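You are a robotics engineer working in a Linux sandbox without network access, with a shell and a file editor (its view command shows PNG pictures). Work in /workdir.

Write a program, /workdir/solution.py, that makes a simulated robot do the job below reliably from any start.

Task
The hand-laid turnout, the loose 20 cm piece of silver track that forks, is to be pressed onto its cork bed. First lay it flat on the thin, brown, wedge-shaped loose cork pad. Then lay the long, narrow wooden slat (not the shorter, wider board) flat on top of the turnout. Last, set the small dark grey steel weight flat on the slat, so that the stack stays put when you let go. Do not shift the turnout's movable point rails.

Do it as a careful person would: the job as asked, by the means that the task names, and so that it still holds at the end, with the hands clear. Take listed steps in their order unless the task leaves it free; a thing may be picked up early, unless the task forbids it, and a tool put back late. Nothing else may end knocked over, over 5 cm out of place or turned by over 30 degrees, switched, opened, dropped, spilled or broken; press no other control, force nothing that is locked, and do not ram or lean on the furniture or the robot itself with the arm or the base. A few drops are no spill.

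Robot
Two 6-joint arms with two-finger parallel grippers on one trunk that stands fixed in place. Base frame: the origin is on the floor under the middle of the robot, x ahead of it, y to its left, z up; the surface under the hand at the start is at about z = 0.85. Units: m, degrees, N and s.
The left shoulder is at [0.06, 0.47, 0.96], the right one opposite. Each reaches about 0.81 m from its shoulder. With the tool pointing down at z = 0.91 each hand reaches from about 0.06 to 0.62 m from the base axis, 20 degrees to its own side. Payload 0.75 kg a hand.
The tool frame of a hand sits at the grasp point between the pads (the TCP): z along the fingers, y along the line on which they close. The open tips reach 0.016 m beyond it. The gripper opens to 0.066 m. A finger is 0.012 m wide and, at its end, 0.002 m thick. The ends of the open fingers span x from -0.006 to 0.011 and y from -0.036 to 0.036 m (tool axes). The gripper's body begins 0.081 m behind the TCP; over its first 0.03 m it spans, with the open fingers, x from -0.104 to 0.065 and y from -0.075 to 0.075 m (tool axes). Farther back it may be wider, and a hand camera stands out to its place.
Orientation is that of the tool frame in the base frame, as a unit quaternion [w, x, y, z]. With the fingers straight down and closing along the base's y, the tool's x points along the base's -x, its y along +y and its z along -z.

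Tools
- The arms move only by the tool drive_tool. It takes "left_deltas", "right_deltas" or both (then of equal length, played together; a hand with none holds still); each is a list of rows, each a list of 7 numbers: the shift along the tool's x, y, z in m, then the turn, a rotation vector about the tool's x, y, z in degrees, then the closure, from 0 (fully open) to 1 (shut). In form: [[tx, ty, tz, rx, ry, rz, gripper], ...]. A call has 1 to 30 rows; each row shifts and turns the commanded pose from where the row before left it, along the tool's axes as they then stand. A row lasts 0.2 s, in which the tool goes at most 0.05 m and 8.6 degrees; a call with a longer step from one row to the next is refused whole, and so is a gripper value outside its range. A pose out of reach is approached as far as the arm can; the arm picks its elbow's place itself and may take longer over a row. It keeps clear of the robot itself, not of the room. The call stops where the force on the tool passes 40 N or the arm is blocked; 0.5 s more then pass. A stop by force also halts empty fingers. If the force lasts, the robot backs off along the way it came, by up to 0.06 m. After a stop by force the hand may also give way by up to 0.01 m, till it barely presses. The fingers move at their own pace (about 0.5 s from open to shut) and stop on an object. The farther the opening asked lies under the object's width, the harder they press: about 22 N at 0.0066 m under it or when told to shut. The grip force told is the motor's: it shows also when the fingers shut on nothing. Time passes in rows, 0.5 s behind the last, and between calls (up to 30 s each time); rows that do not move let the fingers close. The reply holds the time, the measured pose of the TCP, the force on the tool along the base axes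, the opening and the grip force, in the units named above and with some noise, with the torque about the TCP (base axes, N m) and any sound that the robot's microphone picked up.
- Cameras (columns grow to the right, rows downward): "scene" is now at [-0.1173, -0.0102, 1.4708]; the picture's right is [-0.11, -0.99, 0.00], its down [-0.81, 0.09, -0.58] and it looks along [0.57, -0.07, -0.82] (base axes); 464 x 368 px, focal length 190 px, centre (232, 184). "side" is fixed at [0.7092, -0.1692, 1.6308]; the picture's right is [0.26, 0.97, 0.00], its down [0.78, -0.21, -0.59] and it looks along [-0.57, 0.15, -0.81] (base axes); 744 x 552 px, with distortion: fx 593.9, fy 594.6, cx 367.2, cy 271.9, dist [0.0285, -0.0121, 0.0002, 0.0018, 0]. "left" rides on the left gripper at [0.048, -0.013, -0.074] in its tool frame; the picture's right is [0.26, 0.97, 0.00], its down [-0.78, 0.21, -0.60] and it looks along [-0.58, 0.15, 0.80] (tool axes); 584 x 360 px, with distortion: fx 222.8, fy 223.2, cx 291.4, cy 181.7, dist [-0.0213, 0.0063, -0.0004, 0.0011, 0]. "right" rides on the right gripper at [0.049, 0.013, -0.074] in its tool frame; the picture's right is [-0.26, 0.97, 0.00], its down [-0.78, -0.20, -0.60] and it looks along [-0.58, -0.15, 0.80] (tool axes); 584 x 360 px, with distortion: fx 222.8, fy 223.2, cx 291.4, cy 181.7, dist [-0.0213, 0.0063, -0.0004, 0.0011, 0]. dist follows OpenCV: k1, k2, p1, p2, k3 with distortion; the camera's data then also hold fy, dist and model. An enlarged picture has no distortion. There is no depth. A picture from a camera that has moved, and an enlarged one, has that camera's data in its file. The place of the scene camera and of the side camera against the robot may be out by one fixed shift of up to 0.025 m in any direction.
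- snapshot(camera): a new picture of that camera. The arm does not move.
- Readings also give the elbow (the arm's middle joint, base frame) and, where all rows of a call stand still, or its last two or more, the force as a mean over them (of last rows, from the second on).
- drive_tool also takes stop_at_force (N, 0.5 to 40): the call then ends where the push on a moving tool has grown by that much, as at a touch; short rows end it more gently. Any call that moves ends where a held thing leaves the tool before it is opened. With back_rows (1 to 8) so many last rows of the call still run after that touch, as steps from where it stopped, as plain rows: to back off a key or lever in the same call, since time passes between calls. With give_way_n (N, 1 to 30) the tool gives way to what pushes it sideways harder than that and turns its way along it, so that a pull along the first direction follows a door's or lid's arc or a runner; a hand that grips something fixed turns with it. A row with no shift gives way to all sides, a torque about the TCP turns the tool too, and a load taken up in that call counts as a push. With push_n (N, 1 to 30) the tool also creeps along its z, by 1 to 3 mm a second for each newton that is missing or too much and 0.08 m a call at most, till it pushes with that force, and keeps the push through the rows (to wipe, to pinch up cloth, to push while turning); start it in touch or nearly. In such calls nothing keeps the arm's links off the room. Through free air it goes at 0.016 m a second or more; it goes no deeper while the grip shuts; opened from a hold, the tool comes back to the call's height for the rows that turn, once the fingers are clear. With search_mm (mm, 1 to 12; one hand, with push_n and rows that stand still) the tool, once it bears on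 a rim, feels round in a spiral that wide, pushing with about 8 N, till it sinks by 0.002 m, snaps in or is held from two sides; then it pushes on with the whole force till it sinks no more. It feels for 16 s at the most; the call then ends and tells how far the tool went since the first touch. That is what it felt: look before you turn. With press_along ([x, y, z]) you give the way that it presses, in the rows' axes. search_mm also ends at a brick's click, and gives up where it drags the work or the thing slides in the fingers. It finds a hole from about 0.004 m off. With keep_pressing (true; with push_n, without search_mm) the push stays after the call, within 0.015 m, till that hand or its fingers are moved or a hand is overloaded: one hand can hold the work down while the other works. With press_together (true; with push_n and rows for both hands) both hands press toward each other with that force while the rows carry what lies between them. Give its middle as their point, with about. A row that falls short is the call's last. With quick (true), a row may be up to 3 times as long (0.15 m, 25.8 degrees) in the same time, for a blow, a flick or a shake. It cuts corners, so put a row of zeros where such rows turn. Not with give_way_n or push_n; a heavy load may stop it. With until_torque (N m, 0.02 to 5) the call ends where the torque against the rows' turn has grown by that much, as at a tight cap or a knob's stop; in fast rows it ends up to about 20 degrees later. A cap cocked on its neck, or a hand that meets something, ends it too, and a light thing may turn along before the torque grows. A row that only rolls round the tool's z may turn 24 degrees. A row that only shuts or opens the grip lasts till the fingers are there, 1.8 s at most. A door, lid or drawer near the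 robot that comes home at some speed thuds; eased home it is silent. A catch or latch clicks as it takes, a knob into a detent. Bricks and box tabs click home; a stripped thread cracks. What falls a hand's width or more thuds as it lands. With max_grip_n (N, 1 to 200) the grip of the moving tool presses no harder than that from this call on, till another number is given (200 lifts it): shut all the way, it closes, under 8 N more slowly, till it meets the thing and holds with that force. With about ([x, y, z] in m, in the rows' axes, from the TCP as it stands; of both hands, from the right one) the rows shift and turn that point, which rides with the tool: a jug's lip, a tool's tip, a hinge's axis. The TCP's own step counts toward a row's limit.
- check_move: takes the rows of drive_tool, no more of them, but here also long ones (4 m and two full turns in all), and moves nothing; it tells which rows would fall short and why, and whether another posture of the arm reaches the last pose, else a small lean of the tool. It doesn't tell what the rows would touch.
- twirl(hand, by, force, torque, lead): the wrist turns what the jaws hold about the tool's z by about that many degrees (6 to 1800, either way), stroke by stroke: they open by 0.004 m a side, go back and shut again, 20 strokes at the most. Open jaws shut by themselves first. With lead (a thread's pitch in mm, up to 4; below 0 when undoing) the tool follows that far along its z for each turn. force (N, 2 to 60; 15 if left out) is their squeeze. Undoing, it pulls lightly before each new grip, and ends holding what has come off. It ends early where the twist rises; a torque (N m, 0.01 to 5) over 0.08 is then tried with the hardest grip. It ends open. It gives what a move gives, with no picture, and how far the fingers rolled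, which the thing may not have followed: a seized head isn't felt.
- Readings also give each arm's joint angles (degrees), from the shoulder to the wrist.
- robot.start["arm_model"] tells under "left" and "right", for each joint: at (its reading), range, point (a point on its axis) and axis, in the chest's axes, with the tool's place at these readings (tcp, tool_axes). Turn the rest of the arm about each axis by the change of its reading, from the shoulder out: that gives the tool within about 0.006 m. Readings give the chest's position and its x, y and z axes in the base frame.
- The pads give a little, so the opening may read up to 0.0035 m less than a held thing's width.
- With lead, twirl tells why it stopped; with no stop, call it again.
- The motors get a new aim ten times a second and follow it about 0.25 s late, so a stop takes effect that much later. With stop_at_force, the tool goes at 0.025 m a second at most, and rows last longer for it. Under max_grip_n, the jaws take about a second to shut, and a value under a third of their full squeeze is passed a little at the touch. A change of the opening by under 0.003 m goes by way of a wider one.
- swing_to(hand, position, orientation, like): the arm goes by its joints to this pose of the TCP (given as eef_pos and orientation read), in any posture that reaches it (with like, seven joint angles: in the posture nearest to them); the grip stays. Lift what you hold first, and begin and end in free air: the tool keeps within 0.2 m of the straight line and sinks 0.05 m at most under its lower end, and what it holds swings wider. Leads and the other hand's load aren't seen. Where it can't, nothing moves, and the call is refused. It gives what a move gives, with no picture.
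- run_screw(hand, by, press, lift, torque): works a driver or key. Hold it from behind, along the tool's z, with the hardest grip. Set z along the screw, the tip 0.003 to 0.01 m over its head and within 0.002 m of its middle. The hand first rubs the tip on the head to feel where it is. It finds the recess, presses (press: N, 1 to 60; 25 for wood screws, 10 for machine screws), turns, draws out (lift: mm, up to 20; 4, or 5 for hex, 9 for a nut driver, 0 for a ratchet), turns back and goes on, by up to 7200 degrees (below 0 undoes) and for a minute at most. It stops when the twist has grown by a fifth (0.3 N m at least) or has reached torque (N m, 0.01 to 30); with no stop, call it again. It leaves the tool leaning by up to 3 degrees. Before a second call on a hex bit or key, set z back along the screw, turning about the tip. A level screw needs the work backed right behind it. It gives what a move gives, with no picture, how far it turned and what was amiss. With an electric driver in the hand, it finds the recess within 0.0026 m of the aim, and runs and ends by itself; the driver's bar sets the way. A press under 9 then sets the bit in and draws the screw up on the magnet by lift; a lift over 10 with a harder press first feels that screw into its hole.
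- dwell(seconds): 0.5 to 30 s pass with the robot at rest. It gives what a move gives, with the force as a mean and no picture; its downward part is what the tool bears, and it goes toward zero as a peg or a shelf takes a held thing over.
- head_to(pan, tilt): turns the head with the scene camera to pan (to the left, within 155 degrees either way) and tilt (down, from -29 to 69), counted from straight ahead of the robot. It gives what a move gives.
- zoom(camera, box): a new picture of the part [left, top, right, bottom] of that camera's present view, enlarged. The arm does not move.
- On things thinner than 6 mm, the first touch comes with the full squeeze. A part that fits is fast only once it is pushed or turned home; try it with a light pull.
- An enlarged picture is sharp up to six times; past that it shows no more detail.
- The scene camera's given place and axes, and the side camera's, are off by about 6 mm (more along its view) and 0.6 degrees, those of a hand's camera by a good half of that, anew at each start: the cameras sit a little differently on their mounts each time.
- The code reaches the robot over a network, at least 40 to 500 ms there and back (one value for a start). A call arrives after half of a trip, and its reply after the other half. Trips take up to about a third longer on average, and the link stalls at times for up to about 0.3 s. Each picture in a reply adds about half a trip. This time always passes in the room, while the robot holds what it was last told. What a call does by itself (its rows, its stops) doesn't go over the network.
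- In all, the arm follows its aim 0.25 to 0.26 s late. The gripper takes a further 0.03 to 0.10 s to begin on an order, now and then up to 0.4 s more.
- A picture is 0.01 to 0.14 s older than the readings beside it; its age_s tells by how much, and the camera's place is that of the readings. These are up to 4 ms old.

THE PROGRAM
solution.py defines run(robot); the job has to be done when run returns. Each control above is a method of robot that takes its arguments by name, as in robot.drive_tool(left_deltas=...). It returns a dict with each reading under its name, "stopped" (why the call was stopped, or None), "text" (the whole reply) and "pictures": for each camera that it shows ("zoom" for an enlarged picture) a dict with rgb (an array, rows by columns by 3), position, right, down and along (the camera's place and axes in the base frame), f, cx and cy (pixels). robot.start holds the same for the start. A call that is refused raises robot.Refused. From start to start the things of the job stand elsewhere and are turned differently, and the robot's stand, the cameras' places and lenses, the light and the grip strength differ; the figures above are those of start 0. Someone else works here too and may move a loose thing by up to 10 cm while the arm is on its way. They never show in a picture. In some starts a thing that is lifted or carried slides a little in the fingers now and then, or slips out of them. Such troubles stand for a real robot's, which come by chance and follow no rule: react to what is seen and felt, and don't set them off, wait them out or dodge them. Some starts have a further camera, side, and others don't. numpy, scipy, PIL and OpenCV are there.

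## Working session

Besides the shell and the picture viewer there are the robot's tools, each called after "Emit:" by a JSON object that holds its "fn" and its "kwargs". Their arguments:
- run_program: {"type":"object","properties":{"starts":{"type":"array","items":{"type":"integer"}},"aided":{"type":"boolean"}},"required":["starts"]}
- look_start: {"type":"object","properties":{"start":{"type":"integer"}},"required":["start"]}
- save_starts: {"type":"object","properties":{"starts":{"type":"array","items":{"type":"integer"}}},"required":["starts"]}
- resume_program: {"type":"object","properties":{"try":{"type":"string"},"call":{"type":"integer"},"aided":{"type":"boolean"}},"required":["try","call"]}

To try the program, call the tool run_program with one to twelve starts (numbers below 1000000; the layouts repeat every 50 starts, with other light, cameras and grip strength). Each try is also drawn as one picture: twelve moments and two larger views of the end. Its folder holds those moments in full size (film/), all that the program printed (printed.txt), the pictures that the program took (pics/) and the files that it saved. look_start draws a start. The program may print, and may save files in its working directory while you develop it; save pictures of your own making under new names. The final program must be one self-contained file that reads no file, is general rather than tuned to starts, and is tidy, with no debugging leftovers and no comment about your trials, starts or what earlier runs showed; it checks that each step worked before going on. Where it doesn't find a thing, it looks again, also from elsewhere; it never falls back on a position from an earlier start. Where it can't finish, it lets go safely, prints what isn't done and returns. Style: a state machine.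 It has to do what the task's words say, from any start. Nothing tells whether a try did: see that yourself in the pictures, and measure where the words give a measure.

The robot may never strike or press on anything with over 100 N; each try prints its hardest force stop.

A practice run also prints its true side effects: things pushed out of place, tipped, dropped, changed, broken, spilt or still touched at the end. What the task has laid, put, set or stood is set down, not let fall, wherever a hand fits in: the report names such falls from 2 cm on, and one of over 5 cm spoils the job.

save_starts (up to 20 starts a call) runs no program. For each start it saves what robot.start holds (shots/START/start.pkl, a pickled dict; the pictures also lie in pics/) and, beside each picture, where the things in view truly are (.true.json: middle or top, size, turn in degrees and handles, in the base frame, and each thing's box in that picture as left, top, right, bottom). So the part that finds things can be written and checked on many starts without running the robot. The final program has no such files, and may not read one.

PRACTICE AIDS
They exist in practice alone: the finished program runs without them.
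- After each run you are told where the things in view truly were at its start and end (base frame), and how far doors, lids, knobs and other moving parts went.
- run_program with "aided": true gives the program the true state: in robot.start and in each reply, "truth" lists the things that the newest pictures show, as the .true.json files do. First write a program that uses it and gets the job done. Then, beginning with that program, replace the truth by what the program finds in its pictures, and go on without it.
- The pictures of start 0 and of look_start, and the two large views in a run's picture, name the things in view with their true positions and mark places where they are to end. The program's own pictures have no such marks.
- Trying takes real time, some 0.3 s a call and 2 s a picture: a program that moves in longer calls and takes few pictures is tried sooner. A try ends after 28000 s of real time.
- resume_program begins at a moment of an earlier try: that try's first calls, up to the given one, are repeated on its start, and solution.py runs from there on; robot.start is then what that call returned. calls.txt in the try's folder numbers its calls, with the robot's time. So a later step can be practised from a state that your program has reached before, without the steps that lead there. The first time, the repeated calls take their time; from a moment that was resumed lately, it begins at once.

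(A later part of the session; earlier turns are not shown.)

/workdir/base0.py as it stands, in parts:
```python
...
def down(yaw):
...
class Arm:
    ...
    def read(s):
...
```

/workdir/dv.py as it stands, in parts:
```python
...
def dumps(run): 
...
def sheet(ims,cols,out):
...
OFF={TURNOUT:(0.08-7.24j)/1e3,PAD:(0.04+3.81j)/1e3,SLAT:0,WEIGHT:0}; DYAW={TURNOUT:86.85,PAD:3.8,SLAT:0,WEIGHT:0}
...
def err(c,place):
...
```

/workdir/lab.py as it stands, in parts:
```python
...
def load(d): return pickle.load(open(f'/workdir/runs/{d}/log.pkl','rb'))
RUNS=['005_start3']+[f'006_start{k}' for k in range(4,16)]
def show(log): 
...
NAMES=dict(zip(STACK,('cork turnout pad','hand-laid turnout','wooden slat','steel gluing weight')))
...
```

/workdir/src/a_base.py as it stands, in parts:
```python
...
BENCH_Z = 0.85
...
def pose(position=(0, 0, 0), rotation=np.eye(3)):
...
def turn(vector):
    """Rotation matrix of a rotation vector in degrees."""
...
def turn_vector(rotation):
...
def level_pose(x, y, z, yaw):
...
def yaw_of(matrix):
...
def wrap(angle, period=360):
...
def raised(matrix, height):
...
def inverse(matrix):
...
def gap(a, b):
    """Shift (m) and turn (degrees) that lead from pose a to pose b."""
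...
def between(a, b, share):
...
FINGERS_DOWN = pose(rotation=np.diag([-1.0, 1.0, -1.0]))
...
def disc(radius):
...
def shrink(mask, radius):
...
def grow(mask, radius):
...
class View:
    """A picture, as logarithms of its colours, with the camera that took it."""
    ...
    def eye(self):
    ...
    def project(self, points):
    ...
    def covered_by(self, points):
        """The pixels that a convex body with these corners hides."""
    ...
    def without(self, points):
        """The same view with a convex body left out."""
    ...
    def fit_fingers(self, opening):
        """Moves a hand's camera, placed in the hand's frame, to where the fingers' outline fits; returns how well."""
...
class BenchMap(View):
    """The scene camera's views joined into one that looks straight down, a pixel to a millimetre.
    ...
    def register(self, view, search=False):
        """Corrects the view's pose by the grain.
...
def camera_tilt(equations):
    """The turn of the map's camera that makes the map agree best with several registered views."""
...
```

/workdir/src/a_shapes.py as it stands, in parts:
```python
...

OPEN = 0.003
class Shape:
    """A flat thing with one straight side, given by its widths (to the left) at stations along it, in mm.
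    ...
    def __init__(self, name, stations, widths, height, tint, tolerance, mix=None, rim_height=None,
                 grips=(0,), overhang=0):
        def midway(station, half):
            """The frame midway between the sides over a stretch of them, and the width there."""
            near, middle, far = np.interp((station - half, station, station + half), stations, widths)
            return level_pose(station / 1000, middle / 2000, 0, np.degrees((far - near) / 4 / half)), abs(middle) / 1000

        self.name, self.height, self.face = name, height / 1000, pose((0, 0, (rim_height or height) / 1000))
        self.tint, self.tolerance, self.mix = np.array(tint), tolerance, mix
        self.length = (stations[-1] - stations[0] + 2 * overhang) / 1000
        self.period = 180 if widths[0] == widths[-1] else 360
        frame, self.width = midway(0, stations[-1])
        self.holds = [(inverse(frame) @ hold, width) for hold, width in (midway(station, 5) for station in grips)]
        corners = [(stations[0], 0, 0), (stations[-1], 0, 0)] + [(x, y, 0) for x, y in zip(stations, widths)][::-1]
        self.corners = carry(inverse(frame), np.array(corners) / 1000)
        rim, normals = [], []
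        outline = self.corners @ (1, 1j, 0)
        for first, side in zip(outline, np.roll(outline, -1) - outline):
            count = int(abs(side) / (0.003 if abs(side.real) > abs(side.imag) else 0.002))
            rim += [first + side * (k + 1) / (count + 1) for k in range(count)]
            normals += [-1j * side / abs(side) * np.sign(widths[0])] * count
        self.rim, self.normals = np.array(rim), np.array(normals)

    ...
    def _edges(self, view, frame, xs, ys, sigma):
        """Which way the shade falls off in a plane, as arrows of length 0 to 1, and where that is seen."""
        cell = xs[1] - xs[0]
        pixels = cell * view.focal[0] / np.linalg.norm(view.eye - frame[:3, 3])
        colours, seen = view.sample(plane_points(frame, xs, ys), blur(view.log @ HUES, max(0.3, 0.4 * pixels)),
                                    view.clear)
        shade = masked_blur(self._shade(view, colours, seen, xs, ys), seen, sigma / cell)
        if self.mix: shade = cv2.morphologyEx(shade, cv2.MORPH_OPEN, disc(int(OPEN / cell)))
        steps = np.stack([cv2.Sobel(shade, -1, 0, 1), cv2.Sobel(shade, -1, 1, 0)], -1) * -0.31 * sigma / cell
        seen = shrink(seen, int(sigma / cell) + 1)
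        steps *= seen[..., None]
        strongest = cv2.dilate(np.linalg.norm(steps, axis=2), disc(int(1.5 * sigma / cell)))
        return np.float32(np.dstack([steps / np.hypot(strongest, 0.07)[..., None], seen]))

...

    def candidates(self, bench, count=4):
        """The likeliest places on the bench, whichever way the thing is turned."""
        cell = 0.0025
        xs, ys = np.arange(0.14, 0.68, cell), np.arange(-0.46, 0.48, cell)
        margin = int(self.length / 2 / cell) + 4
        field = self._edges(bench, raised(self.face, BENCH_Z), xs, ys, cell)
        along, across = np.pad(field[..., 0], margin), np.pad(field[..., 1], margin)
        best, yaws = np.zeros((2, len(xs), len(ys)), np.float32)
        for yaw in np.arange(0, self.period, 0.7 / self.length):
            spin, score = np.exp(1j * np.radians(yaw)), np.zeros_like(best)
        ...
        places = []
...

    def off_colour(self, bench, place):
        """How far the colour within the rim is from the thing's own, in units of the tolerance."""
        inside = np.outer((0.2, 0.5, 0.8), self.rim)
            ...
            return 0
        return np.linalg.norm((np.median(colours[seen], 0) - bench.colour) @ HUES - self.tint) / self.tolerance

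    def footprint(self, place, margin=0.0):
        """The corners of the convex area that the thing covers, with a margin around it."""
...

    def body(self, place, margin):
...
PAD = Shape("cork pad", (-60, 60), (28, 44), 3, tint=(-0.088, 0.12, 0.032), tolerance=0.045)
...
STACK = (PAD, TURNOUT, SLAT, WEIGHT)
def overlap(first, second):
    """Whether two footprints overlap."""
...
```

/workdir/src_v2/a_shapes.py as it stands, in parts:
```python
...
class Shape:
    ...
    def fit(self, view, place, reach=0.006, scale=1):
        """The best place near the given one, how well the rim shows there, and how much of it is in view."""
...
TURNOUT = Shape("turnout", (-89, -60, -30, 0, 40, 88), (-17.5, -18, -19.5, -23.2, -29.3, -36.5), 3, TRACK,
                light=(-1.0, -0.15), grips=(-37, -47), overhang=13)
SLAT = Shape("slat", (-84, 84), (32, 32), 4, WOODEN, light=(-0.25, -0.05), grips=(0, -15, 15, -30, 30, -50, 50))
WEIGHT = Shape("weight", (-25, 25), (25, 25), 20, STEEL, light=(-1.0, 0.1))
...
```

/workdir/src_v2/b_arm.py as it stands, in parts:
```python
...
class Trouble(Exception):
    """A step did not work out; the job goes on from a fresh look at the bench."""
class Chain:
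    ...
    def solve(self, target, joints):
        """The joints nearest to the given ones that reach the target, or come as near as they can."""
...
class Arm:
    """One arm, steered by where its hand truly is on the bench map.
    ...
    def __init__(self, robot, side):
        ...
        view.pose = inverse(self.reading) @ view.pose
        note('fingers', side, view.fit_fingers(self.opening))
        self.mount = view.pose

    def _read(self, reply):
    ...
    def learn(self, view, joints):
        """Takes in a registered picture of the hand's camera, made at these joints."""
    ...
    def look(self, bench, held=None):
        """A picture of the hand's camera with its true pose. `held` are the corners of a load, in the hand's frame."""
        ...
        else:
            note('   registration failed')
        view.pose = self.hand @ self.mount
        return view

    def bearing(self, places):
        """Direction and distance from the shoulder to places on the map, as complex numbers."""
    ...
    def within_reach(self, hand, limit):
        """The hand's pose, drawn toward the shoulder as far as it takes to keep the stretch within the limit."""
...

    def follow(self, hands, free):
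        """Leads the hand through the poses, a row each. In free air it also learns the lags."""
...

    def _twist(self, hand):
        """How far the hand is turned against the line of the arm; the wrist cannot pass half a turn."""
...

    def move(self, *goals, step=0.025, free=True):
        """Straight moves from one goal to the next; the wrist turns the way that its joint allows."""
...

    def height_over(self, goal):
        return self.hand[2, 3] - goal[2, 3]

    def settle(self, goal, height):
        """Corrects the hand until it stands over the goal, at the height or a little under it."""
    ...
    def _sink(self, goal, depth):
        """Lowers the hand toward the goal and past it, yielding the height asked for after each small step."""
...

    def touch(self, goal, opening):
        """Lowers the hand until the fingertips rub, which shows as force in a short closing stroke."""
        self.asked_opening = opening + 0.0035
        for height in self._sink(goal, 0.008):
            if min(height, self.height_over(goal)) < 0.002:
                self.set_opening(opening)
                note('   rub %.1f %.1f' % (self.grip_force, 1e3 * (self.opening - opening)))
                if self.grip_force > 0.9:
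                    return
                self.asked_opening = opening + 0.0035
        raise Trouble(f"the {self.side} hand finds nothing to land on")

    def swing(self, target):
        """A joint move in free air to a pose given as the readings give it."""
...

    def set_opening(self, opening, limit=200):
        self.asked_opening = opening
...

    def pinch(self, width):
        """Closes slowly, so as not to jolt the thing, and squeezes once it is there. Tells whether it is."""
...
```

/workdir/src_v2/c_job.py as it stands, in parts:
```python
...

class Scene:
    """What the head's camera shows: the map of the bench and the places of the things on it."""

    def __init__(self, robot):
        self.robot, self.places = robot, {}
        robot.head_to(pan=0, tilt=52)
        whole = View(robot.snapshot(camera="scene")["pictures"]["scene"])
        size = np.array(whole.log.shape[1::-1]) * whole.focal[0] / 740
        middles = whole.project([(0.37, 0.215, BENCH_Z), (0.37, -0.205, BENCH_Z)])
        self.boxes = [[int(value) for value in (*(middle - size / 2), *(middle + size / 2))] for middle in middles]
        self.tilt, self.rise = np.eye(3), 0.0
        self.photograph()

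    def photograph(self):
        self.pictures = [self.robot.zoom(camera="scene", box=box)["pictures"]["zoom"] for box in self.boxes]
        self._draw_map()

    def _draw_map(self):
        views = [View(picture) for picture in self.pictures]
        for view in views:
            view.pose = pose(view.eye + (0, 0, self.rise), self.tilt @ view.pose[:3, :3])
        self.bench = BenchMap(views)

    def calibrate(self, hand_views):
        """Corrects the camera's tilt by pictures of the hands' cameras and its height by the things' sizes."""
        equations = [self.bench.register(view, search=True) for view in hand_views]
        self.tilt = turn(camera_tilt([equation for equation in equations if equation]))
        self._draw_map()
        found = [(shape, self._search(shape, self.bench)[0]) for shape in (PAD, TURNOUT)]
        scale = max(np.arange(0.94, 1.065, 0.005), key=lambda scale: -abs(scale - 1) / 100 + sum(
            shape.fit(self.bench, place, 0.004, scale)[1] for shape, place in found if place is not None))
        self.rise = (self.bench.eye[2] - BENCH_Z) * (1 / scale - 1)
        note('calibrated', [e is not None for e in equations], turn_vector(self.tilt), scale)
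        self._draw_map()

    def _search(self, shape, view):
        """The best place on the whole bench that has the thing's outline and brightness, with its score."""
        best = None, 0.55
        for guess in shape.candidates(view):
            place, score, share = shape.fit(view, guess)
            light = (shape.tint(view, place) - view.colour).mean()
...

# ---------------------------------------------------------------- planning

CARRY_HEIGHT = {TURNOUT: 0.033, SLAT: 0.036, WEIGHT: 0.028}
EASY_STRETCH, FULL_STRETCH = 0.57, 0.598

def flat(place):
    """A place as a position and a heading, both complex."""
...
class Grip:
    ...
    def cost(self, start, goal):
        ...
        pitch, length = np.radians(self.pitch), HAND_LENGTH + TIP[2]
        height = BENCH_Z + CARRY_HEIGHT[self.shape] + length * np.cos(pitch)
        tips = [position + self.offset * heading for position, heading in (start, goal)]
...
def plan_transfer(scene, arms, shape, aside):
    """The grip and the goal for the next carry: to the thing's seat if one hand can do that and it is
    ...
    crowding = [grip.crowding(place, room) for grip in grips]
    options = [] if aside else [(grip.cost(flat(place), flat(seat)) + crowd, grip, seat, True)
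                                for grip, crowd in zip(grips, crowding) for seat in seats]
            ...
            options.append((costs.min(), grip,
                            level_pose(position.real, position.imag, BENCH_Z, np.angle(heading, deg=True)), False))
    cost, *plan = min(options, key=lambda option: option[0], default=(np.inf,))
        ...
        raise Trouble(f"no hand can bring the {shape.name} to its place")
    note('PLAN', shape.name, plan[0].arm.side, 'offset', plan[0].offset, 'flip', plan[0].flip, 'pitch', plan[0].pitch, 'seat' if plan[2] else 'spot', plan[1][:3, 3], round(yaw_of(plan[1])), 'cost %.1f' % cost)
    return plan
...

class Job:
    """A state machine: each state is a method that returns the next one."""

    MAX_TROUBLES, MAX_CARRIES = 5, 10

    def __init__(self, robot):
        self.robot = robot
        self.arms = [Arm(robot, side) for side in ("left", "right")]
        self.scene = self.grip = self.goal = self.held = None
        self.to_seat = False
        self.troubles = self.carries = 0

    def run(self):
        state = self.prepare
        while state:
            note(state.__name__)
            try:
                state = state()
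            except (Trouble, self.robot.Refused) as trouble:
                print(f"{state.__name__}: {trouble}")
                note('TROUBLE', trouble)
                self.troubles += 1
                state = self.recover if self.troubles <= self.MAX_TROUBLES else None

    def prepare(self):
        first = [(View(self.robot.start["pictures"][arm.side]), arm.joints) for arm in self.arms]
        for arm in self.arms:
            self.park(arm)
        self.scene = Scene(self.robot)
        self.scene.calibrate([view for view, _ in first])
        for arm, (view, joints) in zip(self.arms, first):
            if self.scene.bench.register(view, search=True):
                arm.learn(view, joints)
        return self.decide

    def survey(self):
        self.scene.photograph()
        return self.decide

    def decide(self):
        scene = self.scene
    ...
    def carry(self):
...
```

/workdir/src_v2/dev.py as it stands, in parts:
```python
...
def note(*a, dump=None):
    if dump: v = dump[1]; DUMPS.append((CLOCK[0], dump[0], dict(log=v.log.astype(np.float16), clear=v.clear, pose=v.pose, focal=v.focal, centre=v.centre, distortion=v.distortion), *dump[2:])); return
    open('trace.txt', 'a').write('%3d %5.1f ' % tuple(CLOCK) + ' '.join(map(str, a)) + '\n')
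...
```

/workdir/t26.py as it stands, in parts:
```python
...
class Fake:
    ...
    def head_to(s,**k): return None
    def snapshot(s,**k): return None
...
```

```bash
cd /workdir; cat > t34.py <<'EOF'
from t28 import *
for sh in (TURNOUT,SLAT,WEIGHT):
  prev=None
  for c in C:
    if c['shape'] is sh and c['kind']=='load':
        D=[d for d in dumps(c['run']) if d[0]==c['call'] and d[1]=='load'][0] if sh is TURNOUT else None
        first=prev is None or prev[0]!=c['run'] or c['call']-prev[1]>6; prev=(c['run'],c['call'])
        if not first and sh is not TURNOUT: continue
        p,s,_=sh.fit(c['view'],c['guess']); out=f"{sh.name} {c['run'][4:]} {c['call']} {'F' if first else ' '} guess {np.array(err(c,c['guess']))} fit {np.array(err(c,p))} {s:.2f}"
        if sh is TURNOUT:
            piv=sh.holds[0][0]; res=[]
            for a in (-2,0,2,4,6):
                T=piv@pose(rotation=turn((0,a,0)))@inverse(piv); q,s,_=sh.fit(c['view'],c['guess']@T); res.append((s,a,q@inverse(T)))
            s,a,q=max(res,key=lambda r:r[0]); out+=f" | droop {a} {np.array(err(c,q))} {s:.2f}"
        print(out)
EOF
python3 t34.py
```

```text
turnout start2 25 F guess [-0.81 -0.73  0.29] fit [ 5.42 -0.55 -1.28] 0.75 | droop 6 [-3.05 -0.07  1.68] 0.84
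turnout start2 27   guess [-1.05  0.24 -0.77] fit [-3.99 -0.77 -1.19] 0.65 | droop -2 [-6.09 -0.81 -1.19] 0.66
turnout start2 29   guess [-0.44 -0.67 -1.4 ] fit [-4.41 -0.42 -0.93] 0.72 | droop -2 [-6.88 -0.51 -1.1 ] 0.72
turnout start5 32 F guess [-0.72  0.31  0.18] fit [-1.25  1.06  0.9 ] 0.64 | droop 4 [0.1  0.39 0.01] 0.78
turnout start5 34   guess [1.53 1.12 1.13] fit [5.06 0.89 0.84] 0.66 | droop 4 [-0.49  0.63  0.2 ] 0.78
turnout start5 36   guess [2.06 0.88 1.14] fit [-0.33  0.45  1.31] 0.63 | droop 4 [-0.54  0.08  0.38] 0.80
turnout start6 31 F guess [-0.51 -0.79  0.12] fit [ 5.03 -0.55  0.37] 0.61 | droop 4 [-1.34 -0.79  0.03] 0.81
turnout start6 33   guess [-3.25 -0.04  0.82] fit [-1.46  0.28  1.62] 0.60 | droop 6 [-1.83 -0.39  0.4 ] 0.82
turnout start6 35   guess [0.8  0.51 0.81] fit [-1.59 -0.12  0.89] 0.61 | droop 6 [-2.54 -0.5  -0.16] 0.82
turnout start7 29 F guess [-0.62 -0.71 -0.12] fit [-0.54 -0.56 -0.59] 0.78 | droop 0 [-0.54 -0.56 -0.59] 0.78
turnout start7 31   guess [ 3.57  0.46 -0.44] fit [ 5.38  0.97 -0.48] 0.85 | droop -2 [ 4.03  0.91 -0.56] 0.85
turnout start7 33   guess [ 3.95  0.3  -0.77] fit [5.78 2.37 0.79] 0.81 | droop -2 [4.35 2.02 0.41] 0.83
turnout start7 63 F guess [2.63 0.11 0.69] fit [-0.91  1.79  1.54] 0.76 | droop -2 [-3.16  1.84  1.88] 0.77
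turnout start7 65   guess [2.31 2.01 1.27] fit [-1.33  0.51  0.04] 0.80 | droop -2 [ 4.15  0.33 -0.34] 0.85
turnout start7 67   guess [2.19 0.01 0.15] fit [-1.04  1.73  1.67] 0.78 | droop -2 [4.36 1.82 1.2 ] 0.84
turnout start7 139 F guess [0.32 0.35 0.56] fit [-1.49  1.46  0.98] 0.80 | droop -2 [3.31 1.43 0.65] 0.84
turnout start7 141   guess [2.47 0.54 0.13] fit [-1.28 -0.07 -0.38] 0.79 | droop -2 [ 4.12 -0.43 -0.97] 0.83
turnout start7 143   guess [ 2.27  0.14 -0.97] fit [-1.01  1.24  0.09] 0.74 | droop -2 [4.85 1.89 0.51] 0.79
turnout start7 176 F guess [1.28 0.09 0.04] fit [ 0.45  0.84 -0.04] 0.76 | droop 2 [ 2.25  0.69 -0.  ] 0.77
turnout start7 178   guess [ 4.85 -0.2  -0.65] fit [ 0.8  -0.   -0.56] 0.74 | droop -2 [ 5.83 -0.21 -0.77] 0.79
turnout start7 180   guess [ 4.41  0.13 -0.78] fit [0.38 1.68 0.45] 0.71 | droop -2 [5.63 1.46 0.02] 0.76
turnout start7 209 F guess [-0.72  0.3  -0.18] fit [-1.16  2.25  0.8 ] 0.75 | droop -2 [-3.11  2.4   1.01] 0.77
turnout start7 211   guess [2.14 2.18 1.45] fit [-1.72  0.51  0.09] 0.80 | droop -2 [ 3.23  0.34 -0.46] 0.82
turnout start7 213   guess [ 1.67  0.48 -0.11] fit [-1.86  0.86  0.23] 0.71 | droop -2 [3.92 2.42 1.2 ] 0.77
turnout start7 239 F guess [ 0.59 -0.17 -0.16] fit [-0.38  0.06 -0.49] 0.77 | droop -2 [ 4.64 -0.03 -0.83] 0.82
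turnout start7 241   guess [ 3.27  0.55 -0.68] fit [-1.    0.9  -0.55] 0.75 | droop 0 [-1.    0.9  -0.55] 0.75
turnout start7 243   guess [3.52 0.3  0.02] fit [5.92 0.3  0.15] 0.75 | droop -2 [4.34 1.57 1.08] 0.76
slat start2 56 F guess [-1.77  0.59  0.19] fit [1.38 0.83 0.5 ] 0.81
slat start2 123 F guess [-0.06 -0.22 -0.07] fit [-0.58  0.23 -0.12] 0.92
slat start5 63 F guess [0.65 0.47 0.33] fit [-1.82  0.46  0.33] 0.77
slat start5 98 F guess [-0.58 -0.69  0.35] fit [ 0.77 -1.14  0.3 ] 0.85
slat start6 64 F guess [ 0.46 -0.24  0.53] fit [ 0.98  0.36 -0.13] 0.86
slat start6 90 F guess [ 0.53 -0.05 -0.07] fit [ 3.98  0.47 -0.02] 0.76
slat start7 111 F guess [ 0.07 -0.11  0.16] fit [0.07 0.42 0.11] 0.88
slat start7 266 F guess [-0.07  0.1  -0.03] fit [-1.57  0.55  0.02] 0.92
weight start2 155 F guess [-0.1   0.73  0.28] fit [1.02 0.21 1.83] 0.87
weight start2 183 F guess [-0.01  0.    0.73] fit [-1.07  0.52  0.56] 0.89
weight start6 126 F guess [ 0.38 -0.4  -0.26] fit [0.09 1.25 2.14] 0.86
weight start7 295 F guess [-0.58  0.21  0.77] fit [-0.15  2.1  -1.12] 0.62
```

```bash
cd /workdir; python3 - <<'EOF'
p='src/a_shapes.py'; s=open(p).read()
s=s.replace("OPEN = 0.003\nclass","class").replace("        if self.mix: shade = cv2.morphologyEx(shade, cv2.MORPH_OPEN, disc(int(OPEN / cell)))\n",
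"        if self.mix:        # wipes out thin lines, such as a neighbour's shaded side\n            shade = cv2.morphologyEx(shade, cv2.MORPH_OPEN, disc(int(0.003 / cell)))\n")
s=s.replace('''    def footprint(self''','''    def find(self, bench, guesses):
        """The best place on a map that has the thing's outline and colour, or None."""
        best, top = None, 0.66
        for guess in guesses + self._candidates(bench):
            place, score, share = self.fit(bench, guess)
            score -= 0.15 * (1 - share)
            if score > top and self._off_colour(bench, place) < self.tolerance:
                best, top = place, score
        note('   find', self.name, None if best is None else (best[:3, 3] * 1e3, round(yaw_of(best), 1)), '%.2f' % top)
        return best

    def offset(self, place, other):
        """How far another place is from this one: lengthwise, sideways (m) and turned (degrees)."""
        relative = inverse(place) @ other
        return np.array([relative[0, 3], relative[1, 3], wrap(yaw_of(relative), self.period)])

    def footprint(self''').replace("def candidates(","def _candidates(").replace("def off_colour(","def _off_colour(").replace(", in units of the tolerance","").replace(" / self.tolerance\n","\n")
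open(p,'w').write(s)

p='src/b_arm.py'; s=open(p).read()
a=s.index('    def move(self'); b=s.index('    def height_over')
s=s[:a]+'''    def route(self, *goals, step=0.025):
        """Straight ways from one goal to the next; the wrist turns the way that its joint allows."""
        hands = [self.hand]
        for goal in goals:
            start = hands[-1]
            twist = self._twist(goal) - self._twist(start)
            swing = twist + wrap(yaw_of(goal @ FINGERS_DOWN) - yaw_of(start @ FINGERS_DOWN) - twist)
            unturned = pose(goal[:3, 3], turn((0, 0, -swing)) @ goal[:3, :3])
            shift, lean = gap(start, unturned)
            count = int(max(np.linalg.norm(shift) / step, np.linalg.norm(lean) / 4, abs(swing) / 7)) + 1
            for share in np.arange(1, count + 1) / count:
                hand = between(start, unturned, share)
                hands.append(pose(hand[:3, 3], turn((0, 0, share * swing)) @ hand[:3, :3]))
        return hands

    def move(self, *goals, step=0.025, free=True):
        self._follow(self.route(*goals, step=step)[1:], free)

'''+s[b:]
s=s.replace("def follow(","def _follow(")
a=s.index('    def touch(self'); b=s.index('    def swing(')
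s=s[:a]+'''    def touch(self, goal, opening):
        """Lowers the hand until it stalls or the fingertips rub, which shows as force in a short closing stroke."""
        self.asked_opening = opening + 0.0035
        for height in self._sink(goal, 0.008):
            if min(height, self.height_over(goal)) < 0.002:
                self.set_opening(opening)
                note('   rub %.1f %.1f' % (self.grip_force, 1e3 * (self.opening - opening)))
                if self.grip_force > 0.9 or self.height_over(goal) > max(height + 0.0028, 2 * self.height_over(goal) + height):
                    return
                self.asked_opening = opening + 0.0035
        raise Trouble(f"the {self.side} hand finds nothing to land on")

'''.replace("self.height_over(goal) > max(height + 0.0028, 2 * self.height_over(goal) + height)","height < min(self.height_over(goal) - 0.0028, -0.0015)")+s[b:]
s=s.replace('''                break
        else:
            note('   registration failed')
''','''                break
            note('   registration failed', search)
''')
s=s.replace("        note('fingers', side, view.fit_fingers(self.opening))\n","        view.fit_fingers(self.opening)\n")
open(p,'w').write(s)

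p='src/c_job.py'; s=open(p).read()
a=s.index('class Scene:'); b=s.index('# ---------------------------------------------------------------- planning')
s=s[:a]+'''class Scene:
    """What the head's camera shows: the map of the bench and the places of the things on it."""

    CLUTTER_HEIGHT = 0.032

    def __init__(self, robot):
        self.robot, self.places, self.earlier = robot, {}, {}
        robot.head_to(pan=0, tilt=52)
        whole = View(robot.snapshot(camera="scene")["pictures"]["scene"])
        size = np.array(whole.log.shape[1::-1]) * whole.focal[0] / 740
        middles = whole.project([(0.37, 0.215, BENCH_Z), (0.37, -0.205, BENCH_Z)])
        self.boxes = [[int(value) for value in (*(middle - size / 2), *(middle + size / 2))] for middle in middles]
        self.tilt, self.rise = np.eye(3), 0.0
        self.photograph()

    def photograph(self):
        self.pictures = [self.robot.zoom(camera="scene", box=box)["pictures"]["zoom"] for box in self.boxes]
        self.earlier, self.places = {**self.earlier, **self.places}, {}
        self._draw_map()

    def _draw_map(self):
        views = [View(picture) for picture in self.pictures]
        for view in views:
            view.pose = pose(view.eye + (0, 0, self.rise), self.tilt @ view.pose[:3, :3])
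        self.bench = BenchMap(views)

    def calibrate(self, hand_views):
        """Corrects the camera's tilt by pictures of the hands' cameras and its height by the things' sizes."""
        equations = [self.bench.register(view, search=True) for view in hand_views]
        self.tilt = turn(camera_tilt([equation for equation in equations if equation]))
        self._draw_map()
        found = [(shape, shape.find(self.bench, [])) for shape in (PAD, TURNOUT, SLAT)]
        scale = max(np.arange(0.94, 1.065, 0.0025), key=lambda scale: -abs(scale - 1) / 100 + sum(
            shape.fit(self.bench, place, 0.004, scale)[1] for shape, place in found if place is not None))
        self.rise = (self.bench.eye[2] - BENCH_Z) * (1 / scale - 1)
        note('calibrated', [e is not None for e in equations], turn_vector(self.tilt), round(scale, 4))
        self._draw_map()

    def locate(self, view):
        """Seeks the things that are still missing in a map, from the top of the stack down."""
        for shape in STACK[::-1]:
            if shape not in self.places:
                self._seek(shape, view)
            if shape in self.places:
                view = view.without(shape.body(self.places[shape], 0.001))

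    def _seek(self, shape, view):
        earlier = self.earlier.get(shape)
        note(dump=('known', view, shape.name, earlier))
        place = shape.find(view, [] if earlier is None else [earlier])
        if place is not None:
            place = self._rest(shape, place, view.eye)
        if earlier is not None:     # within the stack, edges crowd and hide each other: what the hands knew holds
            covered = bool(self.load_on(shape, earlier))
            if place is None:
                place = earlier if covered else None
            elif (covered or earlier[2, 3] > BENCH_Z) and all(np.abs(shape.offset(earlier, place)) < (0.005, 0.0035, 3)):
                place = earlier
        if place is not None:
            self.places[shape] = place

    def _rest(self, shape, place, eye):
        """Slides a place along the line of sight until it rests on the bench or on a thing lower in the stack."""
        def at_level(level):
            sight = eye - (place @ shape.face)[:3, 3]
            x, y, _ = place[:3, 3] + sight * (level - place[2, 3]) / sight[2]
            return level_pose(x, y, level, yaw_of(place))

        for lower in STACK[:STACK.index(shape)][::-1]:
            if lower in self.earlier:
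                lifted = at_level(self.earlier[lower][2, 3] + lower.height)
                if all(np.abs(lower.offset(self.earlier[lower], lifted)[:2]) < (lower.length / 2, lower.width / 2)):
                    return lifted
        return at_level(BENCH_Z)

    def load_on(self, shape, place):
        """The things later in the stack that lie on a thing at this place."""
        return [upper for upper in STACK[STACK.index(shape) + 1:] if upper in self.places
                and overlap(upper.footprint(self.places[upper]), shape.footprint(place))]

    def seat(self, shape):
        """Where a thing belongs: centred on the one before it in the stack."""
        support = STACK[STACK.index(shape) - 1]
        return self.places[support] @ pose((0, 0, support.height))

    def unseated(self):
        """The things from the first one on that is not seen to lie on its seat."""
        for index in range(1, len(STACK)):
            support, shape = STACK[index - 1:index + 1]
            if support not in self.places or shape not in self.places or any(
                    np.abs(shape.offset(self.seat(shape), self.places[shape]))
                    > (0.015, 0.0055, 15 if shape is WEIGHT else 6)):
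                return STACK[index:]
        return ()

    def _clutter(self, size):
        """Where the map shows something other than bare wood or the job's things, at least `size` mm thick."""
        mask = ~self.bench.wood
        for shape, place in self.places.items():
            mask &= ~self.bench.covered_by(shape.body(place, 0.007))
        return grow(shrink(mask, size // 2), size // 2 - 2)

    def room(self, moved):
        """A function that tells how far places (complex) are from the bench's edge and from all but one thing."""
        bench = self.bench
        taken = self._clutter(8) | ~bench.clear
        for shape, place in self.places.items():
            if shape is not moved:
                taken |= bench.covered_by(shape.footprint(place, 0.002))
        if moved is not TURNOUT:
            taken |= bench.covered_by(TURNOUT.footprint(self.seat(TURNOUT)))
        distance = cv2.distanceTransform((~taken).astype(np.uint8), cv2.DIST_L2, 3) / 1000

        def room(places):
            rows = np.clip((1000 * (places.real - bench.XS[0])).astype(int), 0, len(bench.XS) - 1)
            columns = np.clip((1000 * (places.imag - bench.YS[0])).astype(int), 0, len(bench.YS) - 1)
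            return distance[rows, columns]
        return room

    def highest_under(self, moved, way):
        """The level of the highest top that a thing passes over on its way through these places."""
        level, clutter = BENCH_Z, self._clutter(22) & self.bench.clear
        for place in way:
            swept = moved.footprint(raised(place, BENCH_Z - place[2, 3]), 0.012)
            if clutter[self.bench.covered_by(swept)].any():
                return BENCH_Z + self.CLUTTER_HEIGHT
            for shape, other in self.places.items():
                if shape is not moved and overlap(swept, shape.footprint(other)):
                    level = max(level, other[2, 3] + shape.height)
        return level


'''+s[b:]
s=s.replace("CARRY_HEIGHT = {TURNOUT: 0.033, SLAT: 0.036, WEIGHT: 0.028}\n","").replace("BENCH_Z + CARRY_HEIGHT[self.shape] + length","BENCH_Z + 0.03 + length")
a=s.index('class Job:')
s=s[:a]+'''class Job:
    """A state machine: each state is a method that returns the next one."""

    MAX_TROUBLES, MAX_CARRIES = 8, 16
    CLEARANCE = {TURNOUT: 0.021, SLAT: 0.014, WEIGHT: 0.013}    # the turnout's far end may sag in the fingers
    HIGHEST_CARRY = BENCH_Z + 0.045
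    LOOKOUTS = ((0.42, 0.22), (0.42, 0.05), (0.3, 0.05), (0.3, 0.22))

    def __init__(self, robot):
        self.robot = robot
        self.arms = [Arm(robot, side) for side in ("left", "right")]
        self.first_views = [(View(robot.start["pictures"][arm.side]), arm.joints) for arm in self.arms]
        self.scene = None
        self.grip = self.goal = None        # of the carry under way
        self.purpose = None                 # of that carry: "seat", "spot" or "back"
        self.held = None                    # the thing's pose in the hand's frame
        self.troubles = self.carries = 0

    def run(self):
        state = self.prepare
        while state:
            note(state.__name__)
            try:
                state = state()
            except (Trouble, self.robot.Refused, cv2.error, np.linalg.LinAlgError) as trouble:
                print(f"{state.__name__}: {trouble}")
                note('TROUBLE', trouble)
                self.troubles += 1
                state = self.recover if self.troubles < 2 * self.MAX_TROUBLES else self.report

    # ---- states

    def prepare(self):
        """Clears the head's view, maps the bench and ties the arms to that map."""
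        for arm in self.arms:
            arm.park()
        self.scene = Scene(self.robot)
        self.scene.calibrate([view for view, _ in self.first_views])
        for arm, (view, joints) in zip(self.arms, self.first_views):
            if self.scene.bench.register(view, search=True):
                arm.learn(view, joints)
        return self.survey

    def survey(self):
        """Finds all things anew, with the hands clear."""
        self.scene.photograph()
        self.scene.locate(self.scene.bench)
        if self.troubles > self.MAX_TROUBLES or self.carries > self.MAX_CARRIES or not self.scene.unseated():
            return self.report
        return self.look_around if self.missing() else self.decide

    def look_around(self):
        """Seeks what the head's camera misses with the hands' cameras."""
        for arm in self.arms:
            for x, y in self.LOOKOUTS:
                if self.missing():
                    arm.move(arm.within_reach(arm.upright(x, y, BENCH_Z + 0.16), 0.585), step=0.04)
                    self.scene.locate(BenchMap([arm.look(self.scene.bench)]))
            arm.park()
        if self.missing():
            raise Trouble("not found: " + ", ".join(self.missing()))
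        return self.decide if self.scene.unseated() else self.report

    def decide(self):
        """Plans the next carry: the lowest thing that is not on its seat, or first what is in its way."""
        scene = self.scene
        shape, *later = scene.unseated()
        in_the_way = scene.load_on(shape, scene.places[shape]) + [
            other for other in later
            if overlap(other.footprint(scene.places[other], 0.008), shape.footprint(scene.seat(shape)))]
        shape = max(in_the_way, key=STACK.index, default=shape)
        self.grip, self.goal, self.purpose = plan_transfer(scene, self.arms, shape, bool(in_the_way))
        self.carries += 1
        return self.approach

    def approach(self):
        """Brings the open fingers down over the thing, looking twice whether it is still there."""
        grip, arm, shape = self.grip, self.grip.arm, self.grip.shape
        arm.asked_opening = grip.width + 0.016
        arm.move(arm.within_reach(raised(grip.hand(self.scene.places[shape]), 0.085), 0.585), step=0.04)
        hand = grip.hand(self.confirm(shape))
        clear = 0.024 if shape is WEIGHT else 0.009
        arm.move(raised(hand, clear + 0.025), raised(hand, clear + 0.005), step=0.012)
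        arm.settle(grip.hand(self.confirm(shape)), clear)
        return self.grasp

    def grasp(self):
        """Takes the thing by its sides; the thin ones need the fingertips down on what they lie on."""
        grip, arm, shape = self.grip, self.grip.arm, self.grip.shape
        place = self.scene.places[shape]
        hand = grip.hand(place)
        if shape is TURNOUT or shape is SLAT and place[2, 3] == BENCH_Z:
            arm.touch(hand, grip.width + 0.008)
        else:
            arm.lower(hand)
        if not arm.pinch(grip.width):
            raise Trouble(f"the {shape.name} is not properly between the fingers")
        note('   grasped', gap(hand, arm.hand)[0] * 1e3, gap(hand, arm.hand)[1])
        along, _, up = carry(inverse(place), arm.hand[:3, 3]) - carry(inverse(place), hand[:3, 3])
        self.held = inverse(hand) @ place @ pose((-along, 0, -up))
        arm.move(raised(arm.hand, 0.008), raised(arm.hand, self.CLEARANCE[shape]), step=0.008)
        self.check_load()
        return self.transport

    def transport(self):
        """Carries the thing over its goal. It stops beside a seat first, to see the support."""
        arm, shape = self.grip.arm, self.grip.shape
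        if self.purpose == "seat":
            above = raised(self.goal @ inverse(self.held), 0.03)
            sides = [pose(self.goal[:3, :3] @ (0, side, 0) + above[:3, :3] @ (0.025, 0, 0) * (1, 1, 0)) @ above
                     for side in (0.05, -0.05)]
            self.travel(arm.within_reach(min(sides, key=lambda hand: abs(arm.bearing(flat(hand)[0]))), 0.592))
            on_seat = inverse(self.scene.seat(shape)) @ self.goal
            self.confirm(STACK[STACK.index(shape) - 1], self.check_load())
            self.goal = self.scene.seat(shape) @ on_seat
        self.travel(self.goal @ inverse(self.held))
        arm.move(raised(self.goal, 0.013) @ inverse(self.held), step=0.01)
        self.check_load()
        arm.settle(self.goal @ inverse(self.held), 0.008)
        return self.set_down

    def set_down(self):
        arm, shape = self.grip.arm, self.grip.shape
        arm.lower(self.goal @ inverse(self.held))
        landed = arm.hand @ self.held
        note('   landed', gap(self.goal, landed)[0] * 1e3, gap(self.goal, landed)[1])
        self.scene.places[shape] = level_pose(*landed[:2, 3], self.goal[2, 3], yaw_of(landed))
        return self.let_go

    def let_go(self):
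        """Opens the fingers a little, draws them straight up and clears the view."""
        arm, self.held = self.grip.arm, None
        arm.set_opening(self.grip.width + 0.012)
        if arm.hand[2, 3] < BENCH_Z + 0.08:
            arm.move(raised(arm.hand, 0.01), raised(arm.hand, 0.03),
                     arm.within_reach(raised(arm.hand, 0.09), 0.585), step=0.015)
        arm.park()
        self.grip = None
        return self.survey

    def recover(self):
        """Puts back what the hand still holds, or puts it down on the spot if that has failed too."""
        if self.grip is None:
            for arm in self.arms:
                arm.park()
            return self.survey if self.scene else self.prepare
        if not self.holding():
            return self.let_go
        if self.purpose != "back":
            self.goal, self.purpose = self.scene.places[self.grip.shape], "back"
            return self.transport
        here = self.grip.arm.hand @ self.held
        self.goal = level_pose(*here[:2, 3], BENCH_Z, yaw_of(here))
        return self.set_down

    def report(self):
        left = self.scene.unseated() if self.scene else STACK[1:]
        for shape in left:
            print(f"Not done: the {shape.name} is not seen lying on the {STACK[STACK.index(shape) - 1].name}.")
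        if not left:
            print("Done: turnout on the cork pad, slat on the turnout, weight on the slat.")

    # ---- steps and checks that the states share

    def missing(self):
        return [shape.name for shape in STACK if shape not in self.scene.places]

    def holding(self):
        return self.held is not None and self.grip.arm.opening > self.grip.width - 0.004

    def travel(self, hand):
        """Carries the load over to the hand's pose, just high enough to clear what lies on the way."""
        arm, shape = self.grip.arm, self.grip.shape
        below = self.scene.highest_under(shape, [step @ self.held for step in arm.route(hand, step=0.015)])
        level = min(below + self.CLEARANCE[shape], self.HIGHEST_CARRY)
        note('   travel %.0f' % (1e3 * (level - BENCH_Z)))
        start, end = [raised(step, level - (step @ self.held)[2, 3]) for step in (arm.hand, hand)]
        arm.move(start, end, step=0.02)

    def confirm(self, shape, view=None):
        """Makes sure with the hand's camera that a thing still lies where it was; returns its place."""
        view = view or self.grip.arm.look(self.scene.bench)
        known = self.scene.places[shape]
        place, score, share = shape.fit(view, known)
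        _, sideways, turned = shape.offset(known, place)
        note(dump=('confirm', view, shape.name, known))
        note('   confirm', shape.name, shape.offset(known, place) * (1e3, 1e3, 1), 'score %.2f share %.2f' % (score, share))
        if score < 0.55:
            raise Trouble(f"the {shape.name} is not where it was")
        if abs(sideways) > 0.002 or abs(turned) > 2.5:
            self.scene.places[shape] = known @ level_pose(0, sideways, 0, turned)
        return self.scene.places[shape]

    def check_load(self):
        """Makes sure that the thing is still in the fingers; returns the hand's picture without it."""
        arm, shape = self.grip.arm, self.grip.shape
        if not self.holding():
            raise Trouble(f"the {shape.name} has slipped out")
        view = arm.look(self.scene.bench, shape.body(self.held, 0.004))
        note(dump=('load', view, shape.name, arm.hand @ self.held, arm.hand))
        return view.without(shape.body(arm.hand @ self.held, 0.002))
'''
s=s.replace("+ crowd, grip, seat, True)",'+ crowd, grip, seat, "seat")').replace("np.angle(heading, deg=True)), False))",'np.angle(heading, deg=True)), "spot"))').replace("'seat' if plan[2] else 'spot'","plan[2]")
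open(p,'w').write(s)

p='src/b_arm.py'; s=open(p).read()
a=s.index('    def swing('); b=s.index('    def set_opening')
s=s[:a]+'''    def upright(self, x, y, z):
        """The hand pointing down, with y counted toward the arm's own side."""
        return pose((x, y if self.side == "left" else -y, z)) @ FINGERS_DOWN

    def park(self):
        """Swings the hand out of the head's view, by its joints."""
        target = self.upright(0.26, 0.37, 1.12)
        x, y, z, w = Rotation.from_matrix(target[:3, :3]).as_quat()
        like = np.insert(self.chain.solve(target, self.chain.rest), 2, 0)
        self._read(self.robot.swing_to(hand=self.side, position=[float(v) for v in target[:3, 3]],
                                       orientation=[float(v) for v in (w, x, y, z)],
                                       like=[float(v) for v in like]))
        self.aim, self.way = self.chain.solve(target, self.joints), np.zeros(6)

'''+s[b:]
open(p,'w').write(s)
p='src/dev.py'; s=open(p).read()
s=s.replace("distortion=v.distortion), *dump[2:]","distortion=v.distortion, **({'colour': v.colour} if hasattr(v, 'colour') else {})), *dump[2:]")
open(p,'w').write(s)
EOF
sh build.sh; cat > t35.py <<'EOF'
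from dv import *
import io,contextlib
def scene_of(L):
    sc=Scene.__new__(Scene); sc.places={}; sc.earlier={}; sc.tilt,sc.rise=np.eye(3),0.0
    sc.pictures=[o['pictures']['zoom'] for n,k,o in L if n=='zoom'][:2]; sc._draw_map(); return sc
ims=[]
for run in RUNS+['012_start0','012_start2']:
    L=load(run); sc=scene_of(L); f=io.StringIO()
    with contextlib.redirect_stdout(f):
        sc.calibrate([View(L[0][2]['pictures'][s]) for s in ('left','right')]); sc.locate(sc.bench)
    tr={t['name']:t for t in L[0][2]['truth']}
    m=np.array([flat(sc.places[s])[0]+OFF[s]*flat(sc.places[s])[1] for s in STACK]); t=np.array([complex(*tr[NAMES[s]]['centre'][:2]) for s in STACK])
    A=np.stack([t,np.ones(4)],1); k=np.linalg.lstsq(A,m,rcond=None)[0]
    print(run,[l.split()[-1] for l in f.getvalue().splitlines()],'scale %.3f'%abs(k[0]),np.abs(m-A@k)*1e3)
    im=show(sc.bench.log).copy(); c8=sc._clutter(8); c=sc._clutter(22)&sc.bench.clear; im[c8]=im[c8]//2+np.uint8([100,0,0]); im[c]=im[c]//2+np.uint8([0,0,120])
    ims.append(cv2.resize(np.ascontiguousarray(im[::-1,::-1]),None,fx=0.45,fy=0.45,interpolation=cv2.INTER_AREA))
sheet(ims[:9],3,'v/a.png')
EOF
python3 t35.py
```

```text
005_start3 ['0.86', '0.83', '0.83', '1.0125', '0.93', '0.88', '0.83', '0.88'] scale 1.008 [0.65 0.56 0.55 0.28]
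006_start4 ['0.87', '0.82', '0.85', '1.005', '0.90', '0.85', '0.83', '0.86'] scale 1.004 [1.23 1.12 0.96 1.05]
006_start5 ['0.84', '0.79', '0.79', '1.0075', '0.91', '0.83', '0.78', '0.84'] scale 1.012 [0.27 0.5  0.45 0.59]
006_start6 ['0.85', '0.80', '0.79', '1.01', '0.90', '0.82', '0.79', '0.84'] scale 1.012 [0.63 0.62 0.93 0.9 ]
006_start7 ['0.83', '0.81', '0.78', '1.015', '0.89', '0.84', '0.82', '0.86'] scale 1.010 [0.9  0.72 1.03 1.07]
006_start8 ['0.84', '0.86', '0.75', '1.0275', '0.90', '0.88', '0.82', '0.86'] scale 1.005 [0.63 0.7  0.9  0.8 ]
006_start9 ['0.85', '0.83', '0.76', '1.02', '0.90', '0.85', '0.84', '0.86'] scale 1.004 [1.   1.38 0.97 0.94]
006_start10 ['0.84', '0.83', '0.75', '1.0175', '0.91', '0.81', '0.83', '0.85'] scale 1.004 [0.14 0.86 1.26 0.91]
006_start11 ['0.81', '0.87', '0.79', '1.0225', '0.91', '0.88', '0.82', '0.87'] scale 1.012 [0.15 0.45 0.71 0.73]
006_start12 ['0.81', '0.79', '0.74', '1.015', '0.91', '0.84', '0.79', '0.81'] scale 1.010 [0.56 0.72 0.96 0.85]
006_start13 ['0.89', '0.83', '0.78', '1.01', '0.90', '0.84', '0.83', '0.87'] scale 1.014 [0.63 0.75 0.79 0.77]
006_start14 ['0.86', '0.82', '0.81', '1.01', '0.90', '0.86', '0.84', '0.86'] scale 1.002 [0.59 1.05 1.08 0.67]
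006_start15 ['0.82', '0.83', '0.78', '1.02', '0.91', '0.86', '0.81', '0.86'] scale 1.008 [0.59 1.14 1.12 0.64]
012_start0 ['0.84', '0.79', '0.79', '1.015', '0.91', '0.87', '0.78', '0.88'] scale 1.008 [0.39 0.67 0.81 0.52]
012_start2 ['0.84', '0.83', '0.82', '1.0075', '0.90', '0.83', '0.83', '0.82'] scale 1.001 [0.54 0.92 1.22 0.82]
```

View /workdir/v/a.png

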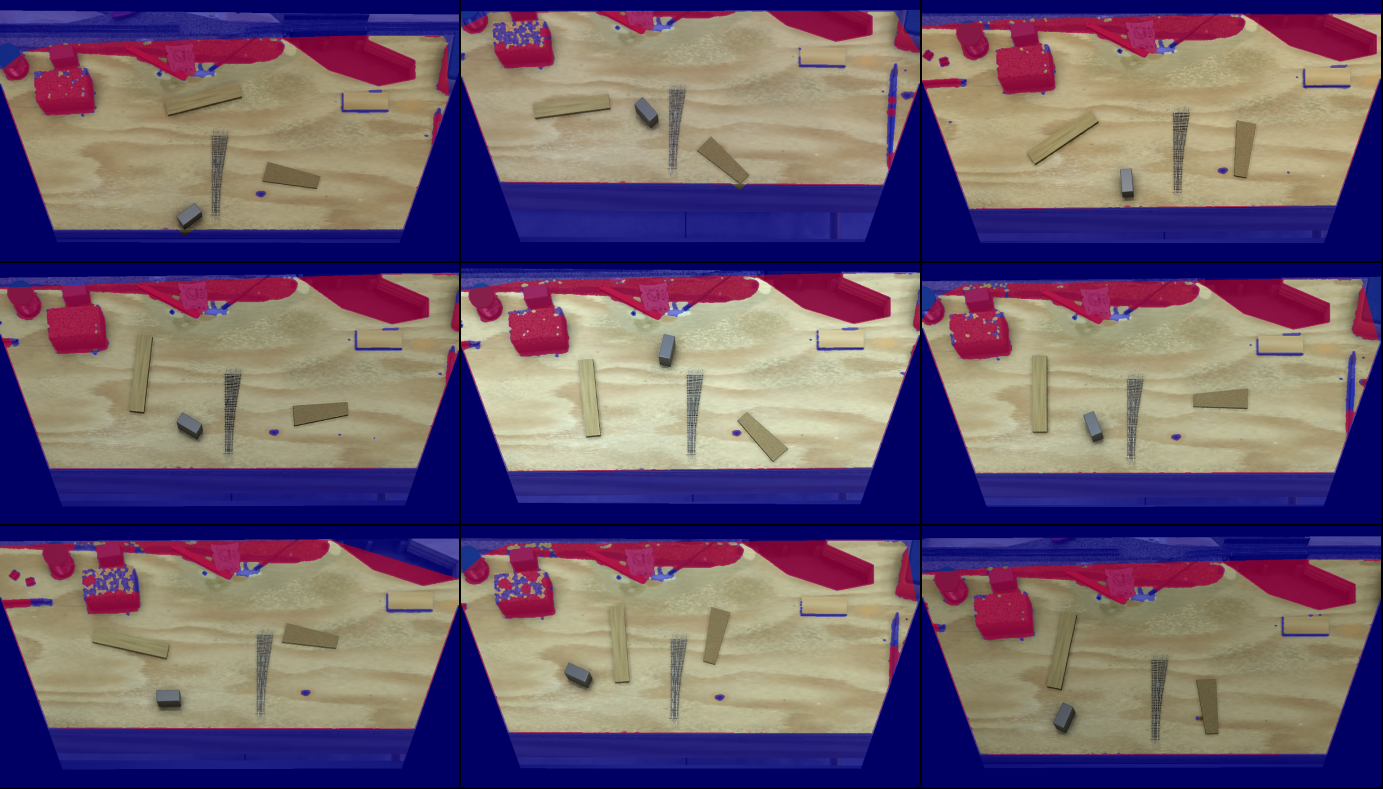

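```bash
cd /workdir; python3 - <<'EOF'
p='src/c_job.py'; s=open(p).read()
s=s.replace('''        mask = ~self.bench.wood
''','''        mask = shrink(grow(~self.bench.wood, 4), 4) & self.bench.clear
''').replace("self._clutter(22) & self.bench.clear","self._clutter(22)")
open(p,'w').write(s)
EOF
cat > t36.py <<'EOF'
from dv import *
S=pickle.load(open('maps.pkl','rb')); rows=dict(pickle.load(open('det.pkl','rb')))
R=[]
for run,d,places,truth in S:
    b=BenchMap.__new__(BenchMap); b.__dict__.update(d)
    tr={t['name']:t for t in truth}
    m=np.array([flat(places[s.name])[0]+OFF[s]*flat(places[s.name])[1] for s in STACK]); t=np.array([complex(*tr[NAMES[s]]['centre'][:2]) for s in STACK])
    k=abs(np.linalg.lstsq(np.stack([t,np.ones(4)],1),m,rcond=None)[0][0])
    sc=np.arange(0.97,1.04,0.0025); F=np.array([[s.fit(b,places[s.name],0.004,x)[1] for x in sc] for s in STACK[:3]])
    R.append([sc[F[list(c)].sum(0).argmax()]-k for c in ((0,),(1,),(2,),(0,1),(1,2),(0,1,2))])
R=np.array(R)*100; print(R.mean(0),R.std(0))
EOF
python3 t36.py
```

```text
[-0.96 -3.58 -0.41 -1.41 -0.08 -0.51] [0.75 0.26 0.31 1.23 0.36 0.47]
```

```bash
cd /workdir; python3 - <<'EOF'
p='src/a_shapes.py'; s=open(p).read()
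s=s.replace("self.rim, self.normals = np.array(rim), np.array(normals)","self.normals = np.array(normals)\n        self.rim = np.array(rim) - self.normals * (0.0005 if mix else 0)")
open(p,'w').write(s)
EOF
sed -i 's/np.arange(0.97,1.04,0.0025)/np.arange(0.95,1.04,0.0025)/' t36.py; python3 t36.py; python3 t28.py | grep -v "slat\|cork"
```

```text
[-0.96  0.89 -0.41 -0.65  0.1  -0.45] [0.75 0.25 0.31 0.83 0.43 0.51]
turnout confirm GONE             n  9 rms [70.68 28.63 13.09] max [76.57 63.04 27.66] score [0.01 0.28 0.32] share 0.51
turnout confirm free             n 12 rms [0.91 0.39 0.28] max [1.68 0.86 0.6 ] score [0.82 0.85 0.87] share 0.5
turnout confirm on               n 14 rms [1.78 0.6  0.94] max [5.22 1.54 2.42] score [0.74 0.81 0.86] share 0.27
turnout known GONE               n  8 rms [72.41 30.06 14.02] max [77.14 61.17 28.64] score [0.01 0.25 0.26] share 1.0
turnout known on                 n 14 rms [0.92 1.61 0.5 ] max [1.46 2.31 0.87] score [0.69 0.79 0.81] share 0.96
turnout known onunder            n 12 rms [4.47 7.82 2.28] max [ 7.01 10.48  4.36] score [0.29 0.6  0.65] share 0.15
turnout load free                n 13 rms [3.29 0.65 0.6 ] max [5.27 1.1  1.45] score [0.59 0.8  0.84] share 0.41
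turnout load on                  n 14 rms [2.2  1.42 1.11] max [4.7  2.4  1.92] score [0.54 0.77 0.82] share 0.34
weight confirm free              n  8 rms [0.55 0.25 0.59] max [0.86 0.38 1.16] score [0.91 0.92 0.94] share 1.0
weight known free                n 32 rms [0.48 0.66 0.49] max [0.76 1.26 0.72] score [0.86 0.88 0.9 ] share 1.0
weight known on                  n  2 rms [0.22 0.32 0.31] max [0.3  0.42 0.41] score [0.89 0.9  0.9 ] share 1.0
weight load free                 n  8 rms [1.03 1.01 1.77] max [1.77 2.   2.81] score [0.71 0.84 0.91] share 0.46
weight load on                   n  2 rms [0.86 0.91 3.34] max [1.21 1.13 4.65] score [0.82 0.83 0.84] share 0.53
```

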